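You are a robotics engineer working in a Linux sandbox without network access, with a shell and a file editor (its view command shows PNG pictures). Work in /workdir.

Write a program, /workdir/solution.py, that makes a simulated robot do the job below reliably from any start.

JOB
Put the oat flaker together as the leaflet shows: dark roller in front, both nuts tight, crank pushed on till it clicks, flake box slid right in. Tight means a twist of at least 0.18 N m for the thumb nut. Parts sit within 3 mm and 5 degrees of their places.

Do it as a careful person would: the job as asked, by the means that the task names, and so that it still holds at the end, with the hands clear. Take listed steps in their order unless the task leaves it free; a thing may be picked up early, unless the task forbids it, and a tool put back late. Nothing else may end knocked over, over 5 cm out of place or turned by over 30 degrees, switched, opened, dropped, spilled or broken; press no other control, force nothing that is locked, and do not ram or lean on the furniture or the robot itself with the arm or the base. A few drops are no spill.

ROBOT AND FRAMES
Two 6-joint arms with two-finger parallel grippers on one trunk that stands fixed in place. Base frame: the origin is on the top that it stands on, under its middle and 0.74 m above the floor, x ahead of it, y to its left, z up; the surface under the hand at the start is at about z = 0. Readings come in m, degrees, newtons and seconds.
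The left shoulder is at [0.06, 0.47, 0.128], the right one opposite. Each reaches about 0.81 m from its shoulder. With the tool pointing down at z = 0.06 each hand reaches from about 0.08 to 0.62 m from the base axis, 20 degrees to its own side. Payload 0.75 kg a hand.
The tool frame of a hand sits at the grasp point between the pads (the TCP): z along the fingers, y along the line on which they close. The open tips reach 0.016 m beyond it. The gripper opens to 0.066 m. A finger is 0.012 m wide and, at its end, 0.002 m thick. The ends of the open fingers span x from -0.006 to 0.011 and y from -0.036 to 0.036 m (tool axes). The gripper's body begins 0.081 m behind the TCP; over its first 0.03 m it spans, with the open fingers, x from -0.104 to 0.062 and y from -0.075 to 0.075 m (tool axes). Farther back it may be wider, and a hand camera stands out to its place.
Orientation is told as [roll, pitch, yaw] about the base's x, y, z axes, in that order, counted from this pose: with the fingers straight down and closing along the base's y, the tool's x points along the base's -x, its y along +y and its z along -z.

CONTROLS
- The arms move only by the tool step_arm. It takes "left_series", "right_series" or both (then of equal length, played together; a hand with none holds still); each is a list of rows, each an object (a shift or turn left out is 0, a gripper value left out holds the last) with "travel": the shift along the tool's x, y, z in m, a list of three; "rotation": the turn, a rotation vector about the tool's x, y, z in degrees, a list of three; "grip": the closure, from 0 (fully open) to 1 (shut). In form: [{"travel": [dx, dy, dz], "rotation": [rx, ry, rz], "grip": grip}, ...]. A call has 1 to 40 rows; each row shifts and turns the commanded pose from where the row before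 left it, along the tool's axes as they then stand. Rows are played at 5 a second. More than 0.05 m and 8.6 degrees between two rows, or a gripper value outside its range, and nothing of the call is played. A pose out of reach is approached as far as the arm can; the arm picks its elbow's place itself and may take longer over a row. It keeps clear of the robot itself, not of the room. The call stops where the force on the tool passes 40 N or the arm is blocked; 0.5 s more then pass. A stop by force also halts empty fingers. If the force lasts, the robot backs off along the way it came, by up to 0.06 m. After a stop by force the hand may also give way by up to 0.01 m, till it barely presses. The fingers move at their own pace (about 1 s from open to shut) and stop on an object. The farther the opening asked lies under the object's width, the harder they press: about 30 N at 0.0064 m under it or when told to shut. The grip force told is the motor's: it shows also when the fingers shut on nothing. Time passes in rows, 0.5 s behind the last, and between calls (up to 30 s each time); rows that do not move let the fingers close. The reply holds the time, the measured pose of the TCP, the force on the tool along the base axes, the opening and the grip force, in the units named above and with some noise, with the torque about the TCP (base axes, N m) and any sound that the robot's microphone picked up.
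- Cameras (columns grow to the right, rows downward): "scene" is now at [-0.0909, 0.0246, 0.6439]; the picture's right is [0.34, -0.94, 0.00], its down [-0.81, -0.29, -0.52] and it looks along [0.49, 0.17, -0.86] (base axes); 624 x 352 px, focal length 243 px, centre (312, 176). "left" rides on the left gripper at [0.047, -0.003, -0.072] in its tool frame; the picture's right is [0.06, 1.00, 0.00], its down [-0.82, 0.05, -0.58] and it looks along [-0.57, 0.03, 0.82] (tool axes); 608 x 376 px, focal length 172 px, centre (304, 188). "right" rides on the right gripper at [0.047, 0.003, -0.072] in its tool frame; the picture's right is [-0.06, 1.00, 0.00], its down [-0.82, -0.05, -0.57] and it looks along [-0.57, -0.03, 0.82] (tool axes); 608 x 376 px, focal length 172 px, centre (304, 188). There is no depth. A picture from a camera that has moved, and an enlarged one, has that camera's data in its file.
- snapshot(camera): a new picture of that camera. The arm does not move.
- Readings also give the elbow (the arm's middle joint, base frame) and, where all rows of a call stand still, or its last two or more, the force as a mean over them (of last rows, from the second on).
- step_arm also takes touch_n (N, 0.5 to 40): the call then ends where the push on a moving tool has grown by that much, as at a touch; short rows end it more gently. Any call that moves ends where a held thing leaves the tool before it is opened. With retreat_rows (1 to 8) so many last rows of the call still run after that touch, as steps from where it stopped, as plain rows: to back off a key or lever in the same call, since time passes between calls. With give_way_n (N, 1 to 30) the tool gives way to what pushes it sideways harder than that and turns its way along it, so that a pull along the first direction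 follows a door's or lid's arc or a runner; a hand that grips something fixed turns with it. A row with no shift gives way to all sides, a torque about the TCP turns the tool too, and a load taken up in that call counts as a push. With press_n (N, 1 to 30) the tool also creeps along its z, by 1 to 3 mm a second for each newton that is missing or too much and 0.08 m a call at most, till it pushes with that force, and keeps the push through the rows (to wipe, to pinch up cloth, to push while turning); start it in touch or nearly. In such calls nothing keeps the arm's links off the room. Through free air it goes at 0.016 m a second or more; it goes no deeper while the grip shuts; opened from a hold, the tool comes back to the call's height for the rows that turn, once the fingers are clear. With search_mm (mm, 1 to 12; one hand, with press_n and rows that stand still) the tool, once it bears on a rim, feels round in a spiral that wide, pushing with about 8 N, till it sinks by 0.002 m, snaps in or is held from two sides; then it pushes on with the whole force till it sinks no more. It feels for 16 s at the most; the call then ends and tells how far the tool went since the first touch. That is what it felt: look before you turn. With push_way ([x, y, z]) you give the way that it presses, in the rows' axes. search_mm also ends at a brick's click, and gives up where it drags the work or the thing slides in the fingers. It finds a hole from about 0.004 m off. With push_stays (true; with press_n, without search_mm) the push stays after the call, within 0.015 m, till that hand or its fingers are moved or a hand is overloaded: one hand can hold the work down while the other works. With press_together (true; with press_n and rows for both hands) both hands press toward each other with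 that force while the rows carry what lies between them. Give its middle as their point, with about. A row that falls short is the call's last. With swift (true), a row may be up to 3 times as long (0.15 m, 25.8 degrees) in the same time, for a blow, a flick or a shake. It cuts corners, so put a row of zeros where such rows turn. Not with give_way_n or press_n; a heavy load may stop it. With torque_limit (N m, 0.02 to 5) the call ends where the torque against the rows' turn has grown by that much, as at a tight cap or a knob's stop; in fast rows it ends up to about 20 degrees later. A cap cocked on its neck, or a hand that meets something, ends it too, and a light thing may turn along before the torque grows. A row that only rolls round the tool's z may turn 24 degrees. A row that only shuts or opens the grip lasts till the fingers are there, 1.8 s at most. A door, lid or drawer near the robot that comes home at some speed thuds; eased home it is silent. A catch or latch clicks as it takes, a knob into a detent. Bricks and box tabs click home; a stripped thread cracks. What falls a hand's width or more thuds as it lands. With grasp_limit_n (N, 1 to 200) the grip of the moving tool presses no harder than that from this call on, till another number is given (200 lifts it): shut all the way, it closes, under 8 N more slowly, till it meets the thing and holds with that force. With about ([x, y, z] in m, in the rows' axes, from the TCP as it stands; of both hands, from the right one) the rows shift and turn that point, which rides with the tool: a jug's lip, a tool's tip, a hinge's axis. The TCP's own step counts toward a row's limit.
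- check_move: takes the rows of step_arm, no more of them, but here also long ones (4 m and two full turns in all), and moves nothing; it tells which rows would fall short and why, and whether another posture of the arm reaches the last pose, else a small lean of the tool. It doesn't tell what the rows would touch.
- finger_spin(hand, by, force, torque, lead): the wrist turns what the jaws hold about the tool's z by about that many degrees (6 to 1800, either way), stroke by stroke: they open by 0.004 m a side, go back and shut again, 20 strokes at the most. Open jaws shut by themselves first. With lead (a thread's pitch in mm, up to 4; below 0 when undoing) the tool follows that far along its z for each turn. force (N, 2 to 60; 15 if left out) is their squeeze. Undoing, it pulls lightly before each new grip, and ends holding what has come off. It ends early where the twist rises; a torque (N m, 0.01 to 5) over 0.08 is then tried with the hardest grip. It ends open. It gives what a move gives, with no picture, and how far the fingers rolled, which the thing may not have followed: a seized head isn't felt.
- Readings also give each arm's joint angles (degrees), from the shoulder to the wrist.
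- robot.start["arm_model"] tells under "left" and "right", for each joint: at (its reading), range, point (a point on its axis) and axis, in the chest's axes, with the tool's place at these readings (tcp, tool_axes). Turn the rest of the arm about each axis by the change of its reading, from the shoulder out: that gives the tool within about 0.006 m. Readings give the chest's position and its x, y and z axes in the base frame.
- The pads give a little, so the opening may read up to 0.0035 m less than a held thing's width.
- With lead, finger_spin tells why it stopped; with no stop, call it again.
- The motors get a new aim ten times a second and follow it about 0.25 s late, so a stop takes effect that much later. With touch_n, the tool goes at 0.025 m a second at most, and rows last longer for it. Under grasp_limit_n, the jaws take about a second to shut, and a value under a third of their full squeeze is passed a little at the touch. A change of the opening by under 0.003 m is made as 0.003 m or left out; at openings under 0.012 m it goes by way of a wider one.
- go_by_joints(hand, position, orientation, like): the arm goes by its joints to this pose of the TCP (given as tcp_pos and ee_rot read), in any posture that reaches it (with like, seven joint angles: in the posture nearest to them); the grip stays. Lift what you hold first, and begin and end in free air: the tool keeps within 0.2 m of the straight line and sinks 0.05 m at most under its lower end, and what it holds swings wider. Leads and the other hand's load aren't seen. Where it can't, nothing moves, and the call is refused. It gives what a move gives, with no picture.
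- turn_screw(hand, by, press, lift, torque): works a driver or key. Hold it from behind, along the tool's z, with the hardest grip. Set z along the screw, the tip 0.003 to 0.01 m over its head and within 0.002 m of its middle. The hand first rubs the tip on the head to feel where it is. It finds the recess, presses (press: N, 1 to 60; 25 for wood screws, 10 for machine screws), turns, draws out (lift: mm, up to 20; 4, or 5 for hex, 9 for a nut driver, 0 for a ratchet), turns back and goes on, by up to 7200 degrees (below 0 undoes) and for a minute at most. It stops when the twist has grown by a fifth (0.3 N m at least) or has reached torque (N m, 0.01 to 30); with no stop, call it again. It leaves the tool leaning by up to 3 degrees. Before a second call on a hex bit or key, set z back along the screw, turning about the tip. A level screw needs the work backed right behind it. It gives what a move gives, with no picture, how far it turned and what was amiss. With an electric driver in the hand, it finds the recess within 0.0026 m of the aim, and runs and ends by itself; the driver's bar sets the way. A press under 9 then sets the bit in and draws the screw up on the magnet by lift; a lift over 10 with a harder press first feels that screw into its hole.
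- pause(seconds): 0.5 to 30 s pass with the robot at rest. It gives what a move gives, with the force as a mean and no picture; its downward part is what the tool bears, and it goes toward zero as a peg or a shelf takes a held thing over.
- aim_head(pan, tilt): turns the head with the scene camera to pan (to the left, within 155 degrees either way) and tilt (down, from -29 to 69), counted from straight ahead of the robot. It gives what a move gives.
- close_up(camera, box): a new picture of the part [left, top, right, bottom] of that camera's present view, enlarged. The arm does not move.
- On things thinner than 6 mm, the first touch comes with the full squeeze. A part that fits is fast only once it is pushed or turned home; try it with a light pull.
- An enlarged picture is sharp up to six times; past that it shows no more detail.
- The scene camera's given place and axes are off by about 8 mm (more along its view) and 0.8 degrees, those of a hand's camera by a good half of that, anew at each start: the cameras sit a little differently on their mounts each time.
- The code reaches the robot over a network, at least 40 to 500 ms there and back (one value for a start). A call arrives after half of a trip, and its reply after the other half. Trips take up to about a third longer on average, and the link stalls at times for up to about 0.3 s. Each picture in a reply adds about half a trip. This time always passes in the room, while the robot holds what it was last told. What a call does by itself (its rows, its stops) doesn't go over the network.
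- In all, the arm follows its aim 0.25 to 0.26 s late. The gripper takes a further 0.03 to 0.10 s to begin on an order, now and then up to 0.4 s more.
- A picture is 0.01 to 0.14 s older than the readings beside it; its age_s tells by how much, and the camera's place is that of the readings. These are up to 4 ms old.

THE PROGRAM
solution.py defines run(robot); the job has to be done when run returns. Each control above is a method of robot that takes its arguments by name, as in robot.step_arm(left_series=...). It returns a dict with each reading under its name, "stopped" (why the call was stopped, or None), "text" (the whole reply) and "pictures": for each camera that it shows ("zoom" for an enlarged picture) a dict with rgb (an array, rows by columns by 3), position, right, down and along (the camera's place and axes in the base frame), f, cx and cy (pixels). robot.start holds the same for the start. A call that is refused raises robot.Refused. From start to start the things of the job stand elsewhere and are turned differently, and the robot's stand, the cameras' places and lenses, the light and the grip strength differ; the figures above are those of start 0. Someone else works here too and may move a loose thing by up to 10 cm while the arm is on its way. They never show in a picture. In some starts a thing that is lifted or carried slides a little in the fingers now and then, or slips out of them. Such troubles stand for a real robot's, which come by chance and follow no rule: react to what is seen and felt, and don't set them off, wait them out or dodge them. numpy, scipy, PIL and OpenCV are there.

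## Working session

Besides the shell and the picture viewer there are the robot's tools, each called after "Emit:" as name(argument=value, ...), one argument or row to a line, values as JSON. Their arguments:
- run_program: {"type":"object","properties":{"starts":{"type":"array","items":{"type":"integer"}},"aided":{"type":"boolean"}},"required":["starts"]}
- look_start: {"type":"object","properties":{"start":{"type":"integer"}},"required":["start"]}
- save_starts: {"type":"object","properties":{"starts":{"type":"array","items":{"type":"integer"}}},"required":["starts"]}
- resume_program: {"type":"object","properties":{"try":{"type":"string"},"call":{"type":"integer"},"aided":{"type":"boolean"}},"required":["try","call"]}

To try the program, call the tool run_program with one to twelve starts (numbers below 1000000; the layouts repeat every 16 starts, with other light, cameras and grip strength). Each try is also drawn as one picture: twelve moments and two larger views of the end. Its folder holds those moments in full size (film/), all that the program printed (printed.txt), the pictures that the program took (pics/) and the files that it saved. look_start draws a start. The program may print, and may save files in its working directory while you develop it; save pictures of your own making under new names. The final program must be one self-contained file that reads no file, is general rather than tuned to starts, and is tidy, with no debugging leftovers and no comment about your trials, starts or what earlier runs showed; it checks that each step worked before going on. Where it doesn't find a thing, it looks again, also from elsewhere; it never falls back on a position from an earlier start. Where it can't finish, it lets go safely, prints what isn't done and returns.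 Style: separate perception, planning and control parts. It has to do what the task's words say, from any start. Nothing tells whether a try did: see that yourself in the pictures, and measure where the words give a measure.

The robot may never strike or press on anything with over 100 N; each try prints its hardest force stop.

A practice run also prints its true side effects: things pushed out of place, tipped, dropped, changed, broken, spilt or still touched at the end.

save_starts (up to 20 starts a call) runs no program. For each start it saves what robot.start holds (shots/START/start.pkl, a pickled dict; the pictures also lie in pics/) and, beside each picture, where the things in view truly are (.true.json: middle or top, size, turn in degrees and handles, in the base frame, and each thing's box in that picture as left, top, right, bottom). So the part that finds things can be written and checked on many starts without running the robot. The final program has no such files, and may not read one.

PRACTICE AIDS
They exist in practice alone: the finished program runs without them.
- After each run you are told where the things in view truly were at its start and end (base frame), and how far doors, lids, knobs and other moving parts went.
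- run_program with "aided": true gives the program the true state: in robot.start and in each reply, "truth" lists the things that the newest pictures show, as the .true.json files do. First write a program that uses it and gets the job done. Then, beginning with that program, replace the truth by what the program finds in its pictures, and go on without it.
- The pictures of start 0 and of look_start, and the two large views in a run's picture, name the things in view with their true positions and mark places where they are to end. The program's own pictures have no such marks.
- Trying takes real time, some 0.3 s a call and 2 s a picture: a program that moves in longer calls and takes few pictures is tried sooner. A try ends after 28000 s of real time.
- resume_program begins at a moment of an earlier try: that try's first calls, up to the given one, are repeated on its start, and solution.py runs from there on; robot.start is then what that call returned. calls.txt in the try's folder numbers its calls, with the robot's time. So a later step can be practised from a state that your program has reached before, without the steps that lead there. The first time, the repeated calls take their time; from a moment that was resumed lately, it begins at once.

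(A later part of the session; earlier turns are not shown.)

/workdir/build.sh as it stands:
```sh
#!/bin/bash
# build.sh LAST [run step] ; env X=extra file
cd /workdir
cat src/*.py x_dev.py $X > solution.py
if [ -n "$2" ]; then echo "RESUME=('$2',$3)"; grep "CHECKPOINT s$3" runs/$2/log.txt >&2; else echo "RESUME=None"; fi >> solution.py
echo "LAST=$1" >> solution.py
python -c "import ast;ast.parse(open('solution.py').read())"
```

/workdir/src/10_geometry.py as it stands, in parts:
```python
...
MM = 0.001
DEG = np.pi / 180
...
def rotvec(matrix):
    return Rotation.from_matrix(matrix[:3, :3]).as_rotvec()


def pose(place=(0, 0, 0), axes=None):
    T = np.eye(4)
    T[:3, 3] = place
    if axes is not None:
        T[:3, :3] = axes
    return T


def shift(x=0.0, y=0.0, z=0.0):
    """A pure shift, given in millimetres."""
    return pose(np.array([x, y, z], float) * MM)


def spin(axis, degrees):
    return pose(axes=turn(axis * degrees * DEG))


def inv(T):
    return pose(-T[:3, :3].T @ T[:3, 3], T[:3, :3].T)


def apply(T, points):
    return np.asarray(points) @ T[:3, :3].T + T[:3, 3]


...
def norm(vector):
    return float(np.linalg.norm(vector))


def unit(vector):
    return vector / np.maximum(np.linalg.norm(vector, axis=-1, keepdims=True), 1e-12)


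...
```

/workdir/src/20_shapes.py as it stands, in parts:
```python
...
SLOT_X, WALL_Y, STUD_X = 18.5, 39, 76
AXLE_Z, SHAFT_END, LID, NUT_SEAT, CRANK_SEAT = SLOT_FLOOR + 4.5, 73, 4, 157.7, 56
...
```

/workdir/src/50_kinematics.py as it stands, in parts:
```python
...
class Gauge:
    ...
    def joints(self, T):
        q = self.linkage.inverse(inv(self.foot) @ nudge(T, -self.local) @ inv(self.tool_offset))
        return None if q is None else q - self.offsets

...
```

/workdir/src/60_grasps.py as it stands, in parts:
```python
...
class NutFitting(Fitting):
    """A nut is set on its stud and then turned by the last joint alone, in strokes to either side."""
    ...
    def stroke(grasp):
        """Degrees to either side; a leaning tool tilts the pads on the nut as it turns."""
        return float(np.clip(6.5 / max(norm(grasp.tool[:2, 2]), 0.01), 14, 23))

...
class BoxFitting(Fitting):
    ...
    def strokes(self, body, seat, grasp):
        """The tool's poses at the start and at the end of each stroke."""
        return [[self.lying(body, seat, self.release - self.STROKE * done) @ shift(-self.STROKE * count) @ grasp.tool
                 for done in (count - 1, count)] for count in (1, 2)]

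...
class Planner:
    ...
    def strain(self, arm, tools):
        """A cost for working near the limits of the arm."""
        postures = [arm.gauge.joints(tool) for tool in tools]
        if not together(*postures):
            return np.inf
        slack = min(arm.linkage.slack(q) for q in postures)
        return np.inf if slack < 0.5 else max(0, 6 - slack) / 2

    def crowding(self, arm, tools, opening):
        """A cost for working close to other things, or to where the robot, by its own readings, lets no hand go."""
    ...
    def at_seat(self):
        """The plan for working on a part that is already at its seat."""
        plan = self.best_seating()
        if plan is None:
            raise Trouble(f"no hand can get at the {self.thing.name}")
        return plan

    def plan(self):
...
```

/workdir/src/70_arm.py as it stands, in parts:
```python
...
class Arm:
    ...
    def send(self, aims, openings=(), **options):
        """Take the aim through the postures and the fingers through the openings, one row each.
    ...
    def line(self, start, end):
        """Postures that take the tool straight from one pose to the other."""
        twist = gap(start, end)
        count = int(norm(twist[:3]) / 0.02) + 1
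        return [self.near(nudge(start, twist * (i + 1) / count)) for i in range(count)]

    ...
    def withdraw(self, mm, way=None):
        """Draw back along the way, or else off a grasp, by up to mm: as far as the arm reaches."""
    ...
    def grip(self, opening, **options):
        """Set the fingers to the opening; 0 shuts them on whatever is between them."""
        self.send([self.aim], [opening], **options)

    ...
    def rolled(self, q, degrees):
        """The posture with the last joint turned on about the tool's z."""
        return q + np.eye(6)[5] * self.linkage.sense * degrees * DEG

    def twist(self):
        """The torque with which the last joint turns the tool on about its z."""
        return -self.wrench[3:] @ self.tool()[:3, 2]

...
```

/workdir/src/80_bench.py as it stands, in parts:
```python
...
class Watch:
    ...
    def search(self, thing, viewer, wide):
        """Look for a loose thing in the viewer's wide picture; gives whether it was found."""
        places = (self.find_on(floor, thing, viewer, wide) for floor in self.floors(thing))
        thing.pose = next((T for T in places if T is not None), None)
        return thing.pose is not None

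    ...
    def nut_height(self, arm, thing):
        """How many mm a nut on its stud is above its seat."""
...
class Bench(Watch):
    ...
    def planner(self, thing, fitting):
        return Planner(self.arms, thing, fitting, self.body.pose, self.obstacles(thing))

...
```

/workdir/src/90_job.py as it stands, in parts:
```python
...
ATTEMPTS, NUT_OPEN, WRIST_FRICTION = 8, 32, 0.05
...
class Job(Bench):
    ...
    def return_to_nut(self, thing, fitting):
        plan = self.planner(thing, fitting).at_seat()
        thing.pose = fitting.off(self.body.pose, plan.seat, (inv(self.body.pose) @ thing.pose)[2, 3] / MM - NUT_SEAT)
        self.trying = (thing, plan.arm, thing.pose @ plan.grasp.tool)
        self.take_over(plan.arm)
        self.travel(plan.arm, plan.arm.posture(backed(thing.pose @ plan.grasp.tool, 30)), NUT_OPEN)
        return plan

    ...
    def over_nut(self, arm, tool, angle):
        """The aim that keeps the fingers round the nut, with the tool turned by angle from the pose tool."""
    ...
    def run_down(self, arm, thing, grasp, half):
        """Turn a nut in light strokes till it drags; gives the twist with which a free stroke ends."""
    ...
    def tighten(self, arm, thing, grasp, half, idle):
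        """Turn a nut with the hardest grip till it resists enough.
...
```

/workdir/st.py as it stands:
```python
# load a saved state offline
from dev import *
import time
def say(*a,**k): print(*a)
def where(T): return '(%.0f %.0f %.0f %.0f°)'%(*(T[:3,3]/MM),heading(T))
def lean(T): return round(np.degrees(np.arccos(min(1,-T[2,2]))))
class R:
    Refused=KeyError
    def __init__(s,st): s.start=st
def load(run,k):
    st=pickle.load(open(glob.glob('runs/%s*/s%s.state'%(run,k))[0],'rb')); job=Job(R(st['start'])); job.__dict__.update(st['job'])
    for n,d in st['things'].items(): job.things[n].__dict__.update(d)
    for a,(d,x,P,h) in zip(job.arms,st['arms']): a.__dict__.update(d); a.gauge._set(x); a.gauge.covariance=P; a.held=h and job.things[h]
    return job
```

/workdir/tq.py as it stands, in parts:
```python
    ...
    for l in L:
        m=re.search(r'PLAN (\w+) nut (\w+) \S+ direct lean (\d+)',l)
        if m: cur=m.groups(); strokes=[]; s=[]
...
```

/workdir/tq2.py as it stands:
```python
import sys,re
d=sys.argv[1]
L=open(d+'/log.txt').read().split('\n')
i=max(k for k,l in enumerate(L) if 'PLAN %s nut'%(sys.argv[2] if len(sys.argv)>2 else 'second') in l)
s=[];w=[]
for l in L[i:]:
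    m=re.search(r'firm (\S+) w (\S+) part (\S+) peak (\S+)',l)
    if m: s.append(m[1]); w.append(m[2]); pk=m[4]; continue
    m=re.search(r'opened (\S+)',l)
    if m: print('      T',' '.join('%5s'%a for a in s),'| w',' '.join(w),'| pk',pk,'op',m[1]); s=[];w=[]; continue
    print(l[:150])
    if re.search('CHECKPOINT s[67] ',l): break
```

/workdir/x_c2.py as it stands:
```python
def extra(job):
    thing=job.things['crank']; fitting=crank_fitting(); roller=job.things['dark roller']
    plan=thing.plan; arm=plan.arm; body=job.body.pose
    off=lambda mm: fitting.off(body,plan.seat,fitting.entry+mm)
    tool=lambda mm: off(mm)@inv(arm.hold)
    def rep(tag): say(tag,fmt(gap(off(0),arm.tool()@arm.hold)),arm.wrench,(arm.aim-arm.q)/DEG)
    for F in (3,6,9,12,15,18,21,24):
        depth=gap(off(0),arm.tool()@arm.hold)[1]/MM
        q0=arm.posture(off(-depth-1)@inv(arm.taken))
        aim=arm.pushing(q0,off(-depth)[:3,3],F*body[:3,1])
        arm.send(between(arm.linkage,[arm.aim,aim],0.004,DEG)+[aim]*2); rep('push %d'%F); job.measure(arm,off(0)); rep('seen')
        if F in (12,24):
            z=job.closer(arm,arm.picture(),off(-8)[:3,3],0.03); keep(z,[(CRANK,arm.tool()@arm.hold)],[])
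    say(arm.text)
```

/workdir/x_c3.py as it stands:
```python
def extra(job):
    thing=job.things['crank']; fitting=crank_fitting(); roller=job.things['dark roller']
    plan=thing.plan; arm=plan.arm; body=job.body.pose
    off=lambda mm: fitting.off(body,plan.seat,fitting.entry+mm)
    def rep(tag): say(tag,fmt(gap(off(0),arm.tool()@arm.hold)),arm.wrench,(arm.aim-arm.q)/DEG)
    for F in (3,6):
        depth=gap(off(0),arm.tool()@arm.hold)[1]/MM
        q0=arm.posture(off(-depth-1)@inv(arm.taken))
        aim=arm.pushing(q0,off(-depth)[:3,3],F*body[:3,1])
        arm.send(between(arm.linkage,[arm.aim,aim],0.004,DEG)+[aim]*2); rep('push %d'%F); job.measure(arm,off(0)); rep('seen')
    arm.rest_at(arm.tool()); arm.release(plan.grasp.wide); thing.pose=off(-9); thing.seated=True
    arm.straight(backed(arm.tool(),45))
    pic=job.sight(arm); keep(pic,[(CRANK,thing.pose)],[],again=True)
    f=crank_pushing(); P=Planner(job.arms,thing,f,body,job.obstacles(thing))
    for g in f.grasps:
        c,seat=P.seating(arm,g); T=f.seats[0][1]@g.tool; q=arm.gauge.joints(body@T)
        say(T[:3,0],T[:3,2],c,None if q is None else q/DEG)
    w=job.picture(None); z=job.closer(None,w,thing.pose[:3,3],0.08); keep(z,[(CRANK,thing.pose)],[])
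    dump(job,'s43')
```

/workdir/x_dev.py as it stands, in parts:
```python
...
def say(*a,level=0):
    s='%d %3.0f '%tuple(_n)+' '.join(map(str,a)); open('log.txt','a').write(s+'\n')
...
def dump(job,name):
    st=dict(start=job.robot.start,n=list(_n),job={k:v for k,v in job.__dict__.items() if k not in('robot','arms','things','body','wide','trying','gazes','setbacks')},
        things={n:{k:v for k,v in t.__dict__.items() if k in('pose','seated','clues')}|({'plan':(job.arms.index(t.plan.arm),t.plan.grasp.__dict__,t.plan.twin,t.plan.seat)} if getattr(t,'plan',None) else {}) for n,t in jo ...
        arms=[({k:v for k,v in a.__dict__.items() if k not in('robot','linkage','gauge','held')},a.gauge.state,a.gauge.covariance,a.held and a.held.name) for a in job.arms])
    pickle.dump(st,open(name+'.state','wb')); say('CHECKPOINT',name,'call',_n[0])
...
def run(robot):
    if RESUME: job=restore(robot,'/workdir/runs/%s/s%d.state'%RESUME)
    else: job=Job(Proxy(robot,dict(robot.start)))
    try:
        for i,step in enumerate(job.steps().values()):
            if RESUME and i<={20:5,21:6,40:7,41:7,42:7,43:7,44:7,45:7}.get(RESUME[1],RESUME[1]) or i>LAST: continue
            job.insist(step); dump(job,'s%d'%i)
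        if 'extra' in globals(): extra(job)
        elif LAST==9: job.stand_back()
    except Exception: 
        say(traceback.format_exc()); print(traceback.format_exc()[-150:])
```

```bash
cd /workdir; cat > x_c1.py <<'EOF'
LEAN=28
def truth_yaw(job,arm,thing):
    r=job.robot.snapshot(camera=arm.side)
    c=[t for t in r.get('truth',[]) if t['name']=='thumb nut' and norm(np.array(t['centre'][:2])-thing.pose[:2,3])<0.03]
    return (c[0]['yaw'],c[0]['centre'][2]) if c else None
def leaning(job,x,lean):
    f=NutFitting(x)
    f.grasps=[g for g in f.grasps if g.final and abs(np.arccos(-g.tool[2,2])/DEG-lean)<1]
    if lean:
        # as at the far nut: lean away from the shoulder
        sh=job.arms[0].linkage.shoulder
        out=unit((apply(job.body.pose,[x*MM,0,0])-sh)*[1,1,0])
        g=f.grasps[0]; f.grasps=[max(f.grasps,key=lambda g:g.tool[0,2]*SIGN)]
        f.seats=[(c,s) for c,s in f.seats if (job.body.pose@s@f.grasps[0].tool)[:3,2]@out>0.9*np.sin(lean*DEG)]
    return f
SIGN=-1
_stroke=Job.stroke
def extra(job):
    thing=job.things['first nut']
    f=leaning(job,-STUD_X,0); plan=job.return_to_nut(thing,f); arm=plan.arm
    say('VERTICAL',arm.side,truth_yaw(job,arm,thing))
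    for count in range(200):
        if count%4==0:
            arm.grip(NUT_OPEN); h=job.nut_height(arm,thing)
            if h<1.7: break
        tool=thing.pose@plan.grasp.tool; job._t,job._s=tool,23
        job.stroke(arm,job.over_nut(arm,tool,-23),21,46)
    arm.withdraw(45); dump(job,'s22')
EOF
grep -n "second nut" runs/053_start70/log.txt | grep PLAN; python - <<'EOF'
import re
s=open('/workdir/x_dev.py').read()
s=s.replace("{20:5,21:6,","{20:5,22:5,23:5,21:6,")
open('/workdir/x_dev.py','w').write(s)
EOF
X=x_c1.py ./build.sh 5 053_start70 20
```

```text
394:327 552 PLAN second nut right 20.9 (80 -75 0 180°) lean 0 tilt 0
414:350 589 PLAN second nut left 16.6 direct lean 28 tilt 0244 349 CHECKPOINT s20 call 244
```

Emit:
resume_program(
  try="053_start70",
  call=244,
  aided=true,
)

```text
start 70: the program ran to its end; ended at 519 s after 80 calls; force stops 0; side effects: none; picture: runs/058_start70/film.png
truly, at the start (base frame, m): dark drive roller middle [0.381, 0.199, 0.026], turned -152.0 degrees; pale roller middle [0.444, 0.243, 0.026], turned -152.0 degrees; bearing keeper middle [0.196, 0.161, 0.024], turned 101.0 degrees; bearing keeper middle [0.558, 0.122, 0.024], turned 33.0 degrees; hopper middle [0.553, -0.073, 0.028], turned 130.0 degrees; flake box middle [0.305, 0.494, 0.022], turned 180.0 degrees; thumb nut middle [0.318, -0.208, 0.007], turned -104.0 degrees; thumb nut middle [0.27, -0.201, 0.007], turned -110.0 degrees; crank middle [0.147, -0.007, 0.01], turned 8.0 degrees; roller rest middle [0.409, 0.224, 0.006], turned -62.0 degrees; leaflet middle [0.61, 0.422, 0.133], turned -88.0 degrees
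truly, at the end (base frame, m): dark drive roller middle [0.352, 0.04, 0.098], turned 180.0 degrees; pale roller middle [0.388, 0.05, 0.098], turned 1.0 degrees; bearing keeper middle [0.371, 0.011, 0.128], turned 90.0 degrees; hopper middle [0.371, 0.05, 0.18], turned -90.0 degrees; flake box middle [0.305, 0.494, 0.022], turned 180.0 degrees; thumb nut middle [0.318, -0.208, 0.007], turned -104.0 degrees; thumb nut middle [0.294, 0.05, 0.165], turned 63.0 degrees; crank middle [0.147, -0.007, 0.01], turned 8.0 degrees; roller rest middle [0.409, 0.224, 0.006], turned -62.0 degrees
```

```bash
cd /workdir; tail -5 runs/058_start70/log.txt | cut -c1-150; head -8 runs/058_start70/log.txt| cut -c1-150; tail -3 runs/058_start70/calls.txt | cut -c1-150; head -3 runs/058_start70/calls.txt | cut -c1-150
python - <<'EOF'
s=open('/workdir/x_c1.py').read()
s=s[:s.index('def extra')]
open('/workdir/x_c0.py','w').write(s)
open('/workdir/x_c2.py','w').write(s+'''
def extra(job):
    thing=job.things['first nut']
    f=leaning(job,-STUD_X,0); plan=job.return_to_nut(thing,f); arm=plan.arm
    say('VERTICAL',arm.side,truth_yaw(job,arm,thing))
    job.run_down(arm,thing,plan.grasp,23)
    tool=thing.pose@plan.grasp.tool
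    for k in range(14):
        job._t,job._s=tool,-23
        job.stroke(arm,job.over_nut(arm,tool,-23),0,0)
        say('TRUE',truth_yaw(job,arm,thing))
        for i in range(23):
            arm.send([arm.rolled(arm.aim,2)]*4)
            t=arm.twist()
            if t>0.09 or i%6==0: say('   fine %.3f w %.1f tool %.1f'%(t,arm.opening,rotvec(inv(tool)@arm.tool())[2]/DEG),truth_yaw(job,arm,thing))
            if t>0.5: break
        arm.send([arm.aim]*3,[NUT_OPEN])
        say('TRUE opened',truth_yaw(job,arm,thing))
        if t>0.5: break
''')
EOF
X=x_c2.py ./build.sh 5 058_start70 22
```

```text
322 517   sight body [  0.0   0.0   0.0 | 0.00  0.00  0.00] 0.00 0 BAD
322 517   sight hopper [ -0.0  -0.2  -0.0 | 0.01 -0.15  0.07] 0.96 185 
323 517   nut [ -0.2  -0.4  -0.8 | 0.06 -0.39  0.01] 0.84 212 h 0.89
324 519    move left dq [ -0.01   1.33 -10.83   0.01   9.5    0.08] err [ 0.12 -0.08  0.56  0.01 -0.26 -0.06] F [-2.7  5.2 -2.7]
324 519 CHECKPOINT s22 call 324
246 351    move left dq [ 0.18  0.99 -7.36 -0.45  6.46  0.04] err [-0.19 -0.14  0.5   0.39 -0.15 -0.06] F [-3.   5.3 -3.4]
247 351 VERTICAL left (72.0, 0.17)
249 352   sight body [  0.0   0.0   0.0 | 0.00  0.00  0.00] 0.00 0 BAD
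249 352   sight hopper [ -0.5  -0.0  -0.5 |-0.05 -0.14  0.07] 0.95 210 
250 352   nut [ -0.4  -0.4   0.6 | 0.34 -0.31  0.04] 0.91 212 h 6.59
250 352   regain [ -0.2  -0.1 -28.2 | 0.19 -0.53 -0.00]
252 356    move left dq [ 0.17 -0.6   5.97 -0.46 -5.64  0.03] err [ 0.13  0.08 -0.38 -0.09  0.15  0.02] F [ 3.2 -6.   2. ]
254 360    stroke 0.02 w 25.0 [  0.7   1.3  -3.4 | 0.27  0.28  0.54]
322 517.3 s snapshot
323 517.5 s close_up
324 519.2 s step_arm
1 3.0 s step_arm
2 6.2 s step_arm
3 7.6 s aim_head324 519 CHECKPOINT s22 call 324
```

Emit:
resume_program(
  try="058_start70",
  call=324,
  aided=true,
)

```text
start 70: the program ran to its end; ended at 803 s after 257 calls; force stops 0; side effects: none; picture: runs/059_start70/film.png
truly, at the start (base frame, m): dark drive roller middle [0.381, 0.199, 0.026], turned -152.0 degrees; pale roller middle [0.444, 0.243, 0.026], turned -152.0 degrees; bearing keeper middle [0.196, 0.161, 0.024], turned 101.0 degrees; bearing keeper middle [0.558, 0.122, 0.024], turned 33.0 degrees; hopper middle [0.553, -0.073, 0.028], turned 130.0 degrees; flake box middle [0.305, 0.494, 0.022], turned 180.0 degrees; thumb nut middle [0.318, -0.208, 0.007], turned -104.0 degrees; thumb nut middle [0.27, -0.201, 0.007], turned -110.0 degrees; crank middle [0.147, -0.007, 0.01], turned 8.0 degrees; roller rest middle [0.409, 0.224, 0.006], turned -62.0 degrees; leaflet middle [0.61, 0.422, 0.133], turned -88.0 degrees
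truly, at the end (base frame, m): dark drive roller middle [0.352, 0.04, 0.098], turned 180.0 degrees; pale roller middle [0.388, 0.05, 0.098], turned 1.0 degrees; bearing keeper middle [0.371, 0.011, 0.128], turned 90.0 degrees; hopper middle [0.371, 0.05, 0.18], turned -90.0 degrees; flake box middle [0.305, 0.494, 0.022], turned 180.0 degrees; thumb nut middle [0.318, -0.208, 0.007], turned -104.0 degrees; thumb nut middle [0.294, 0.05, 0.164], turned 24.0 degrees; crank middle [0.147, -0.007, 0.01], turned 8.0 degrees; roller rest middle [0.409, 0.224, 0.006], turned -62.0 degrees
```

```bash
cd /workdir; grep -E "TRUE|fine|VERT|nut \[|Trace" runs/059_start70/log.txt | tail -60 | cut -c1-130
```

```text
400 617 TRUE (-166.0, 0.165)
402 618    fine 0.009 w 24.5 tool -21.4 (-168.0, 0.165)
409 627    fine 0.021 w 24.5 tool -9.3 (-179.0, 0.165)
416 635    fine 0.030 w 24.5 tool 2.8 (169.0, 0.165)
423 644    fine -0.030 w 24.5 tool 14.7 (157.0, 0.165)
429 651 TRUE opened (150.0, 0.165)
431 654 TRUE (150.0, 0.165)
433 655    fine 0.010 w 24.8 tool -21.4 (148.0, 0.165)
440 664    fine 0.041 w 24.8 tool -9.4 (136.0, 0.164)
447 672    fine 0.041 w 24.8 tool 2.6 (124.0, 0.164)
454 681    fine 0.040 w 24.8 tool 14.6 (112.0, 0.164)
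460 688 TRUE opened (104.0, 0.164)
462 692 TRUE (103.0, 0.164)
464 693    fine 0.010 w 24.5 tool -21.3 (102.0, 0.164)
471 702    fine 0.010 w 24.5 tool -9.6 (90.0, 0.164)
478 710    fine 0.050 w 24.5 tool 2.4 (78.0, 0.164)
485 719    fine 0.000 w 24.5 tool 14.5 (65.0, 0.164)
491 726 TRUE opened (57.0, 0.164)
493 729 TRUE (58.0, 0.164)
495 731    fine 0.020 w 24.0 tool -21.3 (56.0, 0.164)
501 738    fine 0.120 w 23.8 tool -11.7 (47.0, 0.164)
503 739    fine 0.150 w 23.8 tool -9.9 (46.0, 0.164)
505 741    fine 0.181 w 23.8 tool -8.0 (44.0, 0.164)
507 742    fine 0.209 w 23.8 tool -6.0 (42.0, 0.164)
509 744    fine 0.280 w 23.8 tool -4.0 (41.0, 0.164)
511 745    fine 0.301 w 23.8 tool -2.1 (40.0, 0.164)
513 747    fine 0.321 w 23.8 tool -0.4 (38.0, 0.164)
515 748    fine 0.319 w 23.8 tool 1.1 (37.0, 0.164)
517 750    fine 0.371 w 24.0 tool 3.2 (36.0, 0.164)
519 751    fine 0.389 w 24.0 tool 5.0 (35.0, 0.164)
521 753    fine 0.440 w 24.0 tool 6.9 (33.0, 0.164)
523 754    fine 0.420 w 24.0 tool 9.1 (32.0, 0.164)
525 756    fine 0.390 w 24.1 tool 10.9 (32.0, 0.164)
527 757    fine 0.369 w 24.3 tool 13.2 (31.0, 0.164)
529 759    fine 0.420 w 24.5 tool 15.0 (31.0, 0.164)
531 760    fine 0.430 w 24.5 tool 17.1 (30.0, 0.164)
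533 762    fine 0.399 w 24.7 tool 19.1 (30.0, 0.164)
535 764    fine 0.301 w 24.7 tool 21.0 (29.0, 0.164)
537 766 TRUE opened (29.0, 0.164)
539 769 TRUE (29.0, 0.164)
541 771    fine 0.370 w 24.3 tool -22.9 (29.0, 0.164)
543 772    fine 0.340 w 24.5 tool -20.9 (28.0, 0.164)
545 774    fine 0.310 w 24.5 tool -18.8 (28.0, 0.164)
547 775    fine 0.330 w 24.7 tool -16.7 (27.0, 0.164)
549 777    fine 0.280 w 24.7 tool -14.3 (27.0, 0.164)
551 778    fine 0.240 w 24.8 tool -12.4 (27.0, 0.164)
553 780    fine 0.280 w 24.8 tool -10.4 (27.0, 0.164)
555 781    fine 0.230 w 24.8 tool -8.2 (26.0, 0.164)
557 783    fine 0.191 w 24.8 tool -6.3 (26.0, 0.164)
559 784    fine 0.210 w 24.8 tool -3.9 (26.0, 0.164)
561 786    fine 0.180 w 24.7 tool -1.8 (26.0, 0.164)
563 788    fine 0.099 w 24.7 tool 0.3 (26.0, 0.164)
565 789    fine 0.090 w 24.5 tool 2.4 (26.0, 0.164)
569 793    fine 0.121 w 24.0 tool 8.3 (26.0, 0.164)
571 795    fine 0.200 w 23.8 tool 9.9 (26.0, 0.164)
573 796    fine 0.360 w 23.8 tool 11.6 (26.0, 0.164)
575 798    fine 0.370 w 24.0 tool 13.0 (25.0, 0.164)
577 799    fine 0.379 w 24.0 tool 15.0 (25.0, 0.164)
579 801    fine 0.509 w 24.0 tool 16.7 (24.0, 0.164)
581 803 TRUE opened (24.0, 0.164)
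```

```bash
cd /workdir; cat x_c0.py > x_c3.py; cat >> x_c3.py <<'EOF'
def extra(job):
    thing=job.things['first nut']
    f=leaning(job,-STUD_X,LEAN); plan=job.return_to_nut(thing,f); arm=plan.arm
    say('LEANING',arm.side,truth_yaw(job,arm,thing),np.round((thing.pose@plan.grasp.tool)[:3,:3],2).tolist())
    def stroke(self,arm,*a):
        say('TRUE',truth_yaw(job,arm,thing)); _stroke(self,arm,*a)
    half=f.stroke(plan.grasp)
    idle=job.run_down(arm,thing,plan.grasp,half)
    dump(job,'s23'); say('idle',idle)
    Job.stroke=stroke
    job.tighten(arm,thing,plan.grasp,half,idle)
    say('TRUE',truth_yaw(job,arm,thing))
    arm.withdraw(45)
EOF
python - <<'EOF'
import pickle,sys,numpy as np
sys.argv=['x']
exec(open('/workdir/st.py').read().split("if __name__")[0])
j=load('053_start70',6)
t=j.things['second nut']
p=j.planner(t,NutFitting(STUD_X)).at_seat()
print(p.arm.side,np.round(p.grasp.tool,3),np.round(j.body.pose@p.seat@p.grasp.tool,3),np.round(p.arm.gauge.joints(j.body.pose@p.seat@p.grasp.tool)/DEG))
exec(open('/workdir/x_c0.py').read())
f=leaning(j,-STUD_X,28)
p=j.planner(j.things['first nut'],f).at_seat()
print(p.arm.side,np.round(p.grasp.tool,3),np.round(j.body.pose@p.seat@p.grasp.tool,3),np.round(p.arm.gauge.joints(j.body.pose@p.seat@p.grasp.tool)/DEG))
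EOF
```

```text
left [[-0.883  0.    -0.469  0.008]
 [ 0.     1.     0.     0.   ]
 [ 0.469  0.    -0.883  0.017]
 [ 0.     0.     0.     1.   ]] [[-0.228 -0.966 -0.121  0.451]
 [-0.853  0.258 -0.454  0.052]
 [ 0.469 -0.    -0.883  0.174]
 [ 0.     0.     0.     1.   ]] [ 38.  38.  48.  24.  85. 113.]
left [[-0.883  0.    -0.469  0.008]
 [ 0.     1.     0.     0.   ]
 [ 0.469  0.    -0.883  0.017]
 [ 0.     0.     0.     1.   ]] [[ 0.625 -0.707  0.332  0.291]
 [-0.624 -0.708 -0.332  0.049]
 [ 0.469  0.    -0.883  0.174]
 [ 0.     0.     0.     1.   ]] [  65.    7.   96.  -13.   53. -155.]
```

```bash
cd /workdir; X=x_c3.py ./build.sh 5 058_start70 22
```

```text
324 519 CHECKPOINT s22 call 324
```

Emit:
resume_program(
  try="058_start70",
  call=324,
  aided=true,
)

```text
start 70: the program ran to its end; ended at 708 s after 142 calls; force stops 0; side effects: none; picture: runs/060_start70/film.png
truly, at the start (base frame, m): dark drive roller middle [0.381, 0.199, 0.026], turned -152.0 degrees; pale roller middle [0.444, 0.243, 0.026], turned -152.0 degrees; bearing keeper middle [0.196, 0.161, 0.024], turned 101.0 degrees; bearing keeper middle [0.558, 0.122, 0.024], turned 33.0 degrees; hopper middle [0.553, -0.073, 0.028], turned 130.0 degrees; flake box middle [0.305, 0.494, 0.022], turned 180.0 degrees; thumb nut middle [0.318, -0.208, 0.007], turned -104.0 degrees; thumb nut middle [0.27, -0.201, 0.007], turned -110.0 degrees; crank middle [0.147, -0.007, 0.01], turned 8.0 degrees; roller rest middle [0.409, 0.224, 0.006], turned -62.0 degrees; leaflet middle [0.61, 0.422, 0.133], turned -88.0 degrees
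truly, at the end (base frame, m): dark drive roller middle [0.352, 0.04, 0.098], turned 180.0 degrees; bearing keeper middle [0.371, 0.011, 0.128], turned 90.0 degrees; hopper middle [0.371, 0.05, 0.18], turned -90.0 degrees; flake box middle [0.305, 0.494, 0.022], turned 180.0 degrees; thumb nut middle [0.318, -0.208, 0.007], turned -104.0 degrees; thumb nut middle [0.294, 0.05, 0.164], turned 38.0 degrees; crank middle [0.147, -0.007, 0.01], turned 8.0 degrees; roller rest middle [0.409, 0.224, 0.006], turned -62.0 degrees
```

```bash
cd /workdir; python tq2.py runs/060_start70 2>/dev/null | head -1; cat > tq3.py <<'EOF'
import sys,re
L=open(sys.argv[1]+'/log.txt').read().split('\n')
s=[];w=[]
for l in L:
    m=re.search(r'firm (\S+) w (\S+) part (\S+) peak (\S+)',l)
    if m: s.append(m[1]); w.append(m[2]); pk=m[4]; continue
    m=re.search(r'opened (\S+)',l)
    if m: print('      T',' '.join('%5s'%a for a in s),'| w',' '.join(w),'| pk',pk,'op',m[1]); s=[];w=[]; continue
    if not re.search('sight|move',l): print(l[:150])
EOF
python tq3.py runs/060_start70 | tail -70
```

```text
327 522 LEANING left (63.0, 0.165) [[0.62, -0.71, 0.33], [-0.62, -0.71, -0.33], [0.47, 0.0, -0.88]]
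330 523   nut [ -0.4  -0.1   0.5 | 0.16 -0.46  0.01] 0.96 160 h 1.42
330 523   regain [ -1.0  -0.9 -34.3 | 0.58  0.20  0.14]
334 531    stroke 0.15 w 24.7 [  0.6  -0.2  -2.4 |-0.06  0.92  1.01]
335 535    stroke 0.11 w 24.7 [  0.8  -0.2  -2.3 |-0.09  0.58  0.75]
336 538    stroke 0.09 w 24.8 [  0.6  -0.1  -2.2 |-0.01  0.63  0.55]
337 542    stroke 0.10 w 25.2 [  0.5  -0.0  -1.9 |-0.10  0.59  0.75]
340 543   nut [ -0.7  -0.3  -0.5 | 0.37 -0.61  0.00] 0.97 160 h 0.94
341 547    stroke 0.18 w 25.5 [  0.1   0.5  -1.1 |-0.28  0.58  0.94]
341 547 CHECKPOINT s23 call 341
341 547 idle 0.1
342 547 TRUE (-73.0, 0.165)
343 552    stroke -0.11 w 24.8 [ -1.6  -0.0  -0.9 | 0.33  0.19 -0.26]
      T -0.05 -0.05  0.09  0.16  0.23  0.30  0.24  0.26 | w 24.5 24.3 24.0 24.0 24.0 24.0 24.1 24.5 | pk 0.22 op 0.05
353 563 TRUE (-92.0, 0.165)
354 566    stroke 0.00 w 25.3 [ -1.3   0.1  -0.1 | 0.04  0.16 -0.06]
      T -0.01  0.02  0.07  0.09  0.17  0.20  0.21  0.25 | w 25.2 24.8 24.5 24.3 24.3 24.3 24.5 24.5 | pk 0.13 op 0.02
364 577 TRUE (-127.0, 0.165)
365 580    stroke -0.04 w 25.3 [ -0.9   0.0   1.0 |-0.18  0.17 -0.05]
      T  0.04  0.12  0.07  0.08  0.22  0.16  0.18  0.15 | w 25.2 24.8 24.7 24.5 24.5 24.7 24.7 24.7 | pk 0.16 op -0.02
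375 591 TRUE (-161.0, 0.165)
376 594    stroke -0.09 w 25.3 [ -0.4  -0.1   2.1 |-0.28  0.00 -0.06]
      T -0.01  0.04  0.10  0.14  0.15  0.20  0.19  0.29 | w 25.2 25.0 24.8 24.8 24.8 24.8 25.2 25.2 | pk 0.17 op 0.00
386 605 TRUE (174.0, 0.165)
387 609    stroke -0.09 w 25.2 [ -0.0  -0.1   3.3 |-0.30 -0.21 -0.11]
      T  0.01  0.01  0.02  0.12  0.13  0.12  0.23  0.23 | w 24.7 24.0 24.0 23.8 24.0 24.0 24.0 24.0 | pk 0.13 op 0.01
397 620 TRUE (160.0, 0.165)
398 624    stroke -0.03 w 25.2 [  0.3  -0.4   3.6 |-0.45 -0.11  0.20]
      T  0.03  0.04  0.07  0.12  0.12  0.19  0.15  0.19 | w 24.8 24.8 24.7 24.7 24.5 24.5 24.5 24.3 | pk 0.11 op 0.06
408 634 TRUE (127.0, 0.164)
409 638    stroke -0.01 w 25.3 [ -0.4  -0.1   2.5 |-0.30 -0.20 -0.01]
      T  0.01  0.11  0.06  0.14  0.20  0.18  0.24  0.31 | w 25.2 25.0 24.8 24.8 24.8 24.8 25.2 25.2 | pk 0.20 op 0.02
419 648 TRUE (101.0, 0.164)
420 652    stroke -0.05 w 25.2 [ -0.8   0.4   2.4 |-0.24  0.08 -0.35]
      T -0.00  0.04 -0.05  0.06  0.08  0.20  0.22  0.21 | w 25.0 24.8 24.3 24.0 24.0 24.0 24.0 24.1 | pk 0.12 op 0.02
430 662 TRUE (87.0, 0.164)
431 666    stroke -0.01 w 25.2 [ -0.6   0.2   2.5 |-0.33 -0.09 -0.25]
      T  0.08  0.07  0.05  0.11  0.16  0.17  0.20  0.23 | w 24.8 24.7 24.5 24.5 24.5 24.3 24.1 24.1 | pk 0.11 op 0.04
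441 677 TRUE (54.0, 0.164)
442 680    stroke -0.01 w 25.2 [ -0.8   0.2   2.5 |-0.17 -0.17 -0.27]
      T  0.08  0.13  0.16  0.20  0.22  0.22  0.24  0.16 | w 25.0 25.0 24.8 24.8 24.8 24.8 24.8 24.7 | pk 0.16 op -0.00
452 691 TRUE (44.0, 0.164)
453 694    stroke 0.04 w 24.5 [ -0.6  -0.1   2.9 |-0.17 -0.17 -0.27]
      T  0.22  0.27  0.33  0.31  0.33  0.33  0.28  0.31 | w 24.5 24.5 24.5 24.7 24.8 24.8 25.2 25.2 | pk 0.29 op -0.02
464 705   nut [ -0.6  -0.2  -0.7 | 0.27 -0.55  0.01] 0.97 160 h 0.28
465 705 TRUE (38.0, 0.164)
```

```bash
cd /workdir; cat > tq4.py <<'EOF'
import sys,re,glob,numpy as np,pickle
R=[]
for d in sorted(glob.glob('runs/0[3-6]*')):
    try: L=open(d+'/log.txt').read().split('\n')
    except: continue
    cur=None; strokes=[]; s=[]
    for l in L:
        m=re.search(r'PLAN (\w+) nut (\w+) \S+ direct lean (\d+)',l)
        if m: cur=m.groups(); strokes=[]; s=[]
        m=re.search(r'firm (\S+) w (\S+) part (\S+) peak (\S+)',l)
        if m: s.append([float(m[i]) for i in (1,2,3)])
        m=re.search(r'opened (\S+)',l)
        if m and s: strokes.append(np.array(s)); s=[]
        if re.search(r'CHECKPOINT s[67] ',l) and strokes and cur:
            R.append((d[5:],cur[0],int(cur[2]),strokes)); strokes=[]
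pickle.dump(R,open('tmp/tq.pkl','wb'))
from collections import Counter
print(sorted(Counter((r[2],r[1]) for r in R).items()))
import matplotlib; matplotlib.use('Agg')
import matplotlib.pyplot as plt
groups=[(0,0),(4,12),(16,16),(20,20),(24,24),(28,28),(32,32),(36,36)]
fig,ax=plt.subplots(2,4,figsize=(18,9))
for a,(lo,hi) in zip(ax.flat,groups):
    for d,n,lean,st in R:
        if lo<=lean<=hi:
            half=np.clip(6.5/max(np.sin(np.radians(lean)),.01),14,23)
            for k,s in enumerate(st):
                a.plot(s[:,2]*half,s[:,0],color='r' if k==len(st)-1 else 'orange' if k==len(st)-2 else 'b',lw=.7,alpha=.7)
    a.set_title('lean %d-%d'%(lo,hi)); a.set_ylim(-.15,.55); a.set_xlim(-24,24); a.grid()
plt.tight_layout(); plt.savefig('tmp/tq.png',dpi=80)
EOF
python tq4.py
```

```text
[((0, 'first'), 21), ((0, 'second'), 9), ((8, 'first'), 5), ((8, 'second'), 3), ((12, 'first'), 4), ((16, 'second'), 2), ((20, 'second'), 2), ((24, 'second'), 8), ((28, 'second'), 3), ((32, 'second'), 1), ((36, 'second'), 2)]Traceback (most recent call last):
  File "/workdir/tq4.py", line 19, in <module>
    import matplotlib; matplotlib.use('Agg')
    ^^^^^^^^^^^^^^^^^
ModuleNotFoundError: No module named 'matplotlib'
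```

```bash
cd /workdir; cat > tq5.py <<'EOF'
import pickle,numpy as np,cv2
R=pickle.load(open('tmp/tq.pkl','rb'))
groups=[(0,0),(4,12),(16,20),(24,24),(28,28),(32,36)]
W,H=500,420
im=np.full((2*H,3*W,3),255,np.uint8)
for g,(lo,hi) in enumerate(groups):
    ox,oy=g%3*W,g//3*H
    P=lambda a,t:(int(ox+W/2+a*10),int(oy+H-(t+.15)/.7*H))
    for t in np.arange(-.1,.55,.1): cv2.line(im,P(-24,t),P(24,t),(200,200,200)); cv2.putText(im,'%.1f'%t,P(-24,t),0,.4,(0,0,0))
    for a in range(-20,21,10): cv2.line(im,P(a,-.15),P(a,.55),(200,200,200))
    cv2.putText(im,'lean %d-%d'%(lo,hi),P(-18,.5),0,.7,(0,0,0),2)
    for d,n,lean,st in R:
        if lo<=lean<=hi:
            half=np.clip(6.5/max(np.sin(np.radians(lean)),.01),14,23)
            for k,s in enumerate(st):
                c=(0,0,255) if k==len(st)-1 else (0,170,255) if k==len(st)-2 else (255,80,0)
                cv2.polylines(im,[np.array([P(p*half,t) for t,w,p in s])],False,c,1,cv2.LINE_AA)
cv2.imwrite('tmp/tq.png',im)
EOF
python tq5.py
```

```text
(no output)
```

View /workdir/tmp/tq.png

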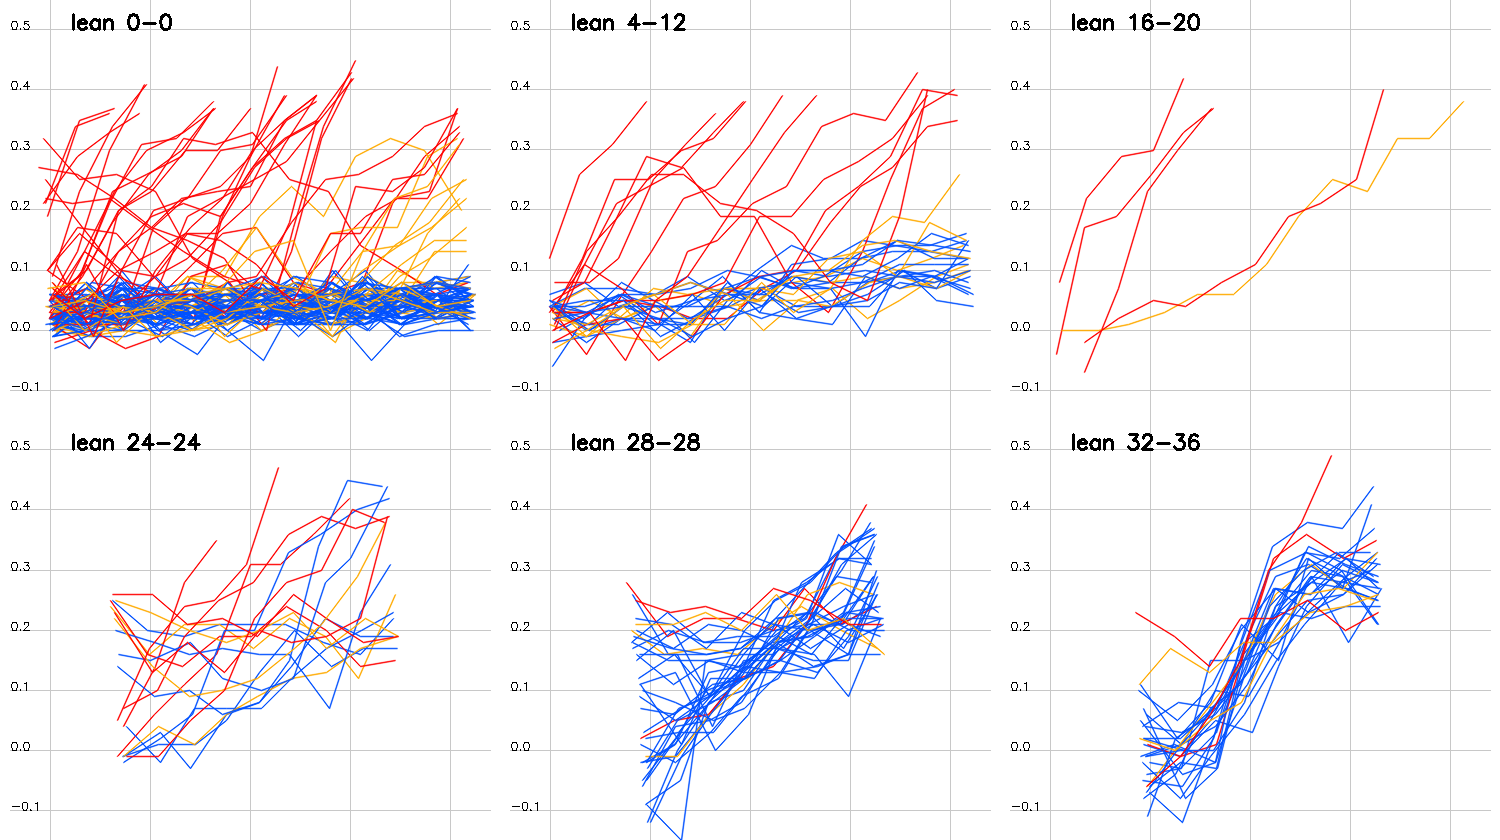

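```bash
cd /workdir; cat st.py; cat > o_nut.py <<'EOF'
import sys
exec(open('/workdir/st.py').read().split("if __name__")[0])
for run,y in (('053_start70',None),('053_start65',None),('050_start61',None),('053_start70',0.0)):
    j=load(run,6)
    if y is not None:
        d=pose([0,y-j.body.pose[1,3],0])
        for t in j.things.values():
            if t.seated: t.pose=d@t.pose
    t=j.things['second nut']; f=NutFitting(STUD_X); P=j.planner(t,f)
    print(run,np.round(j.body.pose[:3,3]/MM))
    for arm in j.arms:
      for g in f.grasps:
        if not g.final: continue
        lean=np.degrees(np.arcsin(g.tool[0,2]))
        if abs(lean)<15: continue
        row=[]
        for yaw in range(0,360,6):
            tool=j.body.pose@shift(STUD_X,0,NUT_SEAT)@spin(Z,yaw)@g.tool
            s=P.strain(arm,[tool])
            c=P.crowding(arm,[tool],NUT_OPEN) if s<np.inf else np.inf
            row.append('.' if s==np.inf else 'x' if c==np.inf else '%x'%min(15,round(s+c)))
        r=''.join(row)
        if any(ch not in '.x' for ch in r): print(arm.side[0],'%4.0f'%lean,r)
EOF
python o_nut.py
```

```text
# load a saved state offline
from dev import *
import time
def say(*a,**k): print(*a)
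def where(T): return '(%.0f %.0f %.0f %.0f°)'%(*(T[:3,3]/MM),heading(T))
def lean(T): return round(np.degrees(np.arccos(min(1,-T[2,2]))))
class R:
    Refused=KeyError
    def __init__(s,st): s.start=st
def load(run,k):
    st=pickle.load(open(glob.glob('runs/%s*/s%s.state'%(run,k))[0],'rb')); job=Job(R(st['start'])); job.__dict__.update(st['job'])
    for n,d in st['things'].items(): job.things[n].__dict__.update(d)
    for a,(d,x,P,h) in zip(job.arms,st['arms']): a.__dict__.update(d); a.gauge._set(x); a.gauge.covariance=P; a.held=h and job.things[h]
    return job
053_start70 [373.  44.   0.]
l   36 xxxxx...................................54333bxxxxxxxxxxxxxx
l   32 xxxxx....................................4333bxxxxxxxxxxxxxx
l   28 xxxxx....................................5433bxxxxxxxxxxxxxx
l   24 8cxx......................................543axxxxxxxxxxxxxc
l   20 45c........................................54afxxxxxxxxxxea3
l   16 55..........................................5afxxxxxxxxxda44
l  -16 .............55axxxxxx.xxxxxxa5b............................
l  -20 ............544axxxxxx.xxxxxxxcxx...........................
l  -24 ...........5433axxxxxx.xxxxxxxxxxx..........................
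l  -28 ...........4333bxxxxxx.xxxxxxxxxxx..........................
l  -32 ..........54333bxxxxxx.xxxxxxxxxxxx.........................
l  -36 ..........53333bxxxxxx.xxxxxxxxxxxx.........................
r   36 ...xxxxxxxxxxxxd............................................
r  -36 .................................xxxxxx.xxxxxc..............
053_start65 [377. 104.   0.]
l   36 xxxxxxxx..............................5333333bxxxxxxxxxxxxxx
l   32 xxxxxxxx..............................5433333bxxxxxxxxxxxxxx
l   28 xxxxxxxx..............................5433333bxxxxxxxxxxxxxx
l   24 8cxxxxxx..............................5433333axxxxxxxxxxxxxc
l   20 33aexxxx..............................54333339fxxxxxxxxxxea3
l   16 3339exxx..............................54433339exxxxxxxxxd933
l  -16 ........54333339xxxxxxx.xxxxx838xxxxxxx.....................
l  -20 ........54333339xxxxxxx.xxxxxxcxxxxxxxx.....................
l  -24 ........5433333axxxxxxx.xxxxxxxxxxxxxxx.....................
l  -28 ........5433333bxxxxxxx.xxxxxxxxxxxxxxx.....................
l  -32 ........5333333bxxxxxxx.xxxxxxxxxxxxxxx.....................
l  -36 ........5333333bxxxxxxx.xxxxxxxxxxxxxxx.....................
050_start61 [372.  48.   0.]
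l   36 xxxxx...................................64333bxxxxxxxxxxxxxx
l   32 xxxxx....................................4333bxxxxxxxxxxxxxx
l   28 xxxx.....................................5433bxxxxxxxxxxxxxx
l   24 8cxx......................................543axxxxxxxxxxxxxc
l   20 45c........................................54afxxxxxxxxxxea3
l   16 5...........................................6bfxxxxxxxxxda44
l  -16 .............55axxxxxx..xxxxxa5b............................
l  -20 ............544axxxxxx.xxxxxxxcxx...........................
l  -24 ...........5433axxxxxx.xxxxxxxxxxx..........................
l  -28 ...........4333bxxxxxx.xxxxxxxxxxx..........................
l  -32 ..........54333bxxxxxx.xxxxxxxxxxxx.........................
l  -36 ..........53333bxxxxxx.xxxxxxxxxxxx.........................
r   36 ...xxxxxxxxxxxxd............................................
r  -32 .................................xxxxxx..xxxxd..............
r  -36 ................................xxxxxxx..xxxxc5.............
053_start70 [373.   0.   0.]
l   36 xx........................................553bxxxxxxxxxxxxxx
l   32 xx.........................................54bxxxxxxxxxxxxxx
l   28 x...........................................5cxxxxxxxxxxxxxx
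l  -24 ...............cxxxxx..xxxxxx...............................
l  -28 ..............5bxxxxx..xxxxxxxx.............................
l  -32 .............44bxxxxxx.xxxxxxxxx............................
l  -36 ............533bxxxxxx.xxxxxxxxx............................
r   36 xxxxxxxxxxxxxxxb346........................................x
r   32 xxxxxxxxxxxxxxxb45..........................................
r   28 .xxxxxxxxxxxxxxc5...........................................
r  -24 ................................xxxxxx..xxxxxc..............
r  -28 ...............................xxxxxxx..xxxxxb5.............
r  -32 ..............................xxxxxxxxx.xxxxxb44............
r  -36 .............................xxxxxxxxxx.xxxxxb345...........
```

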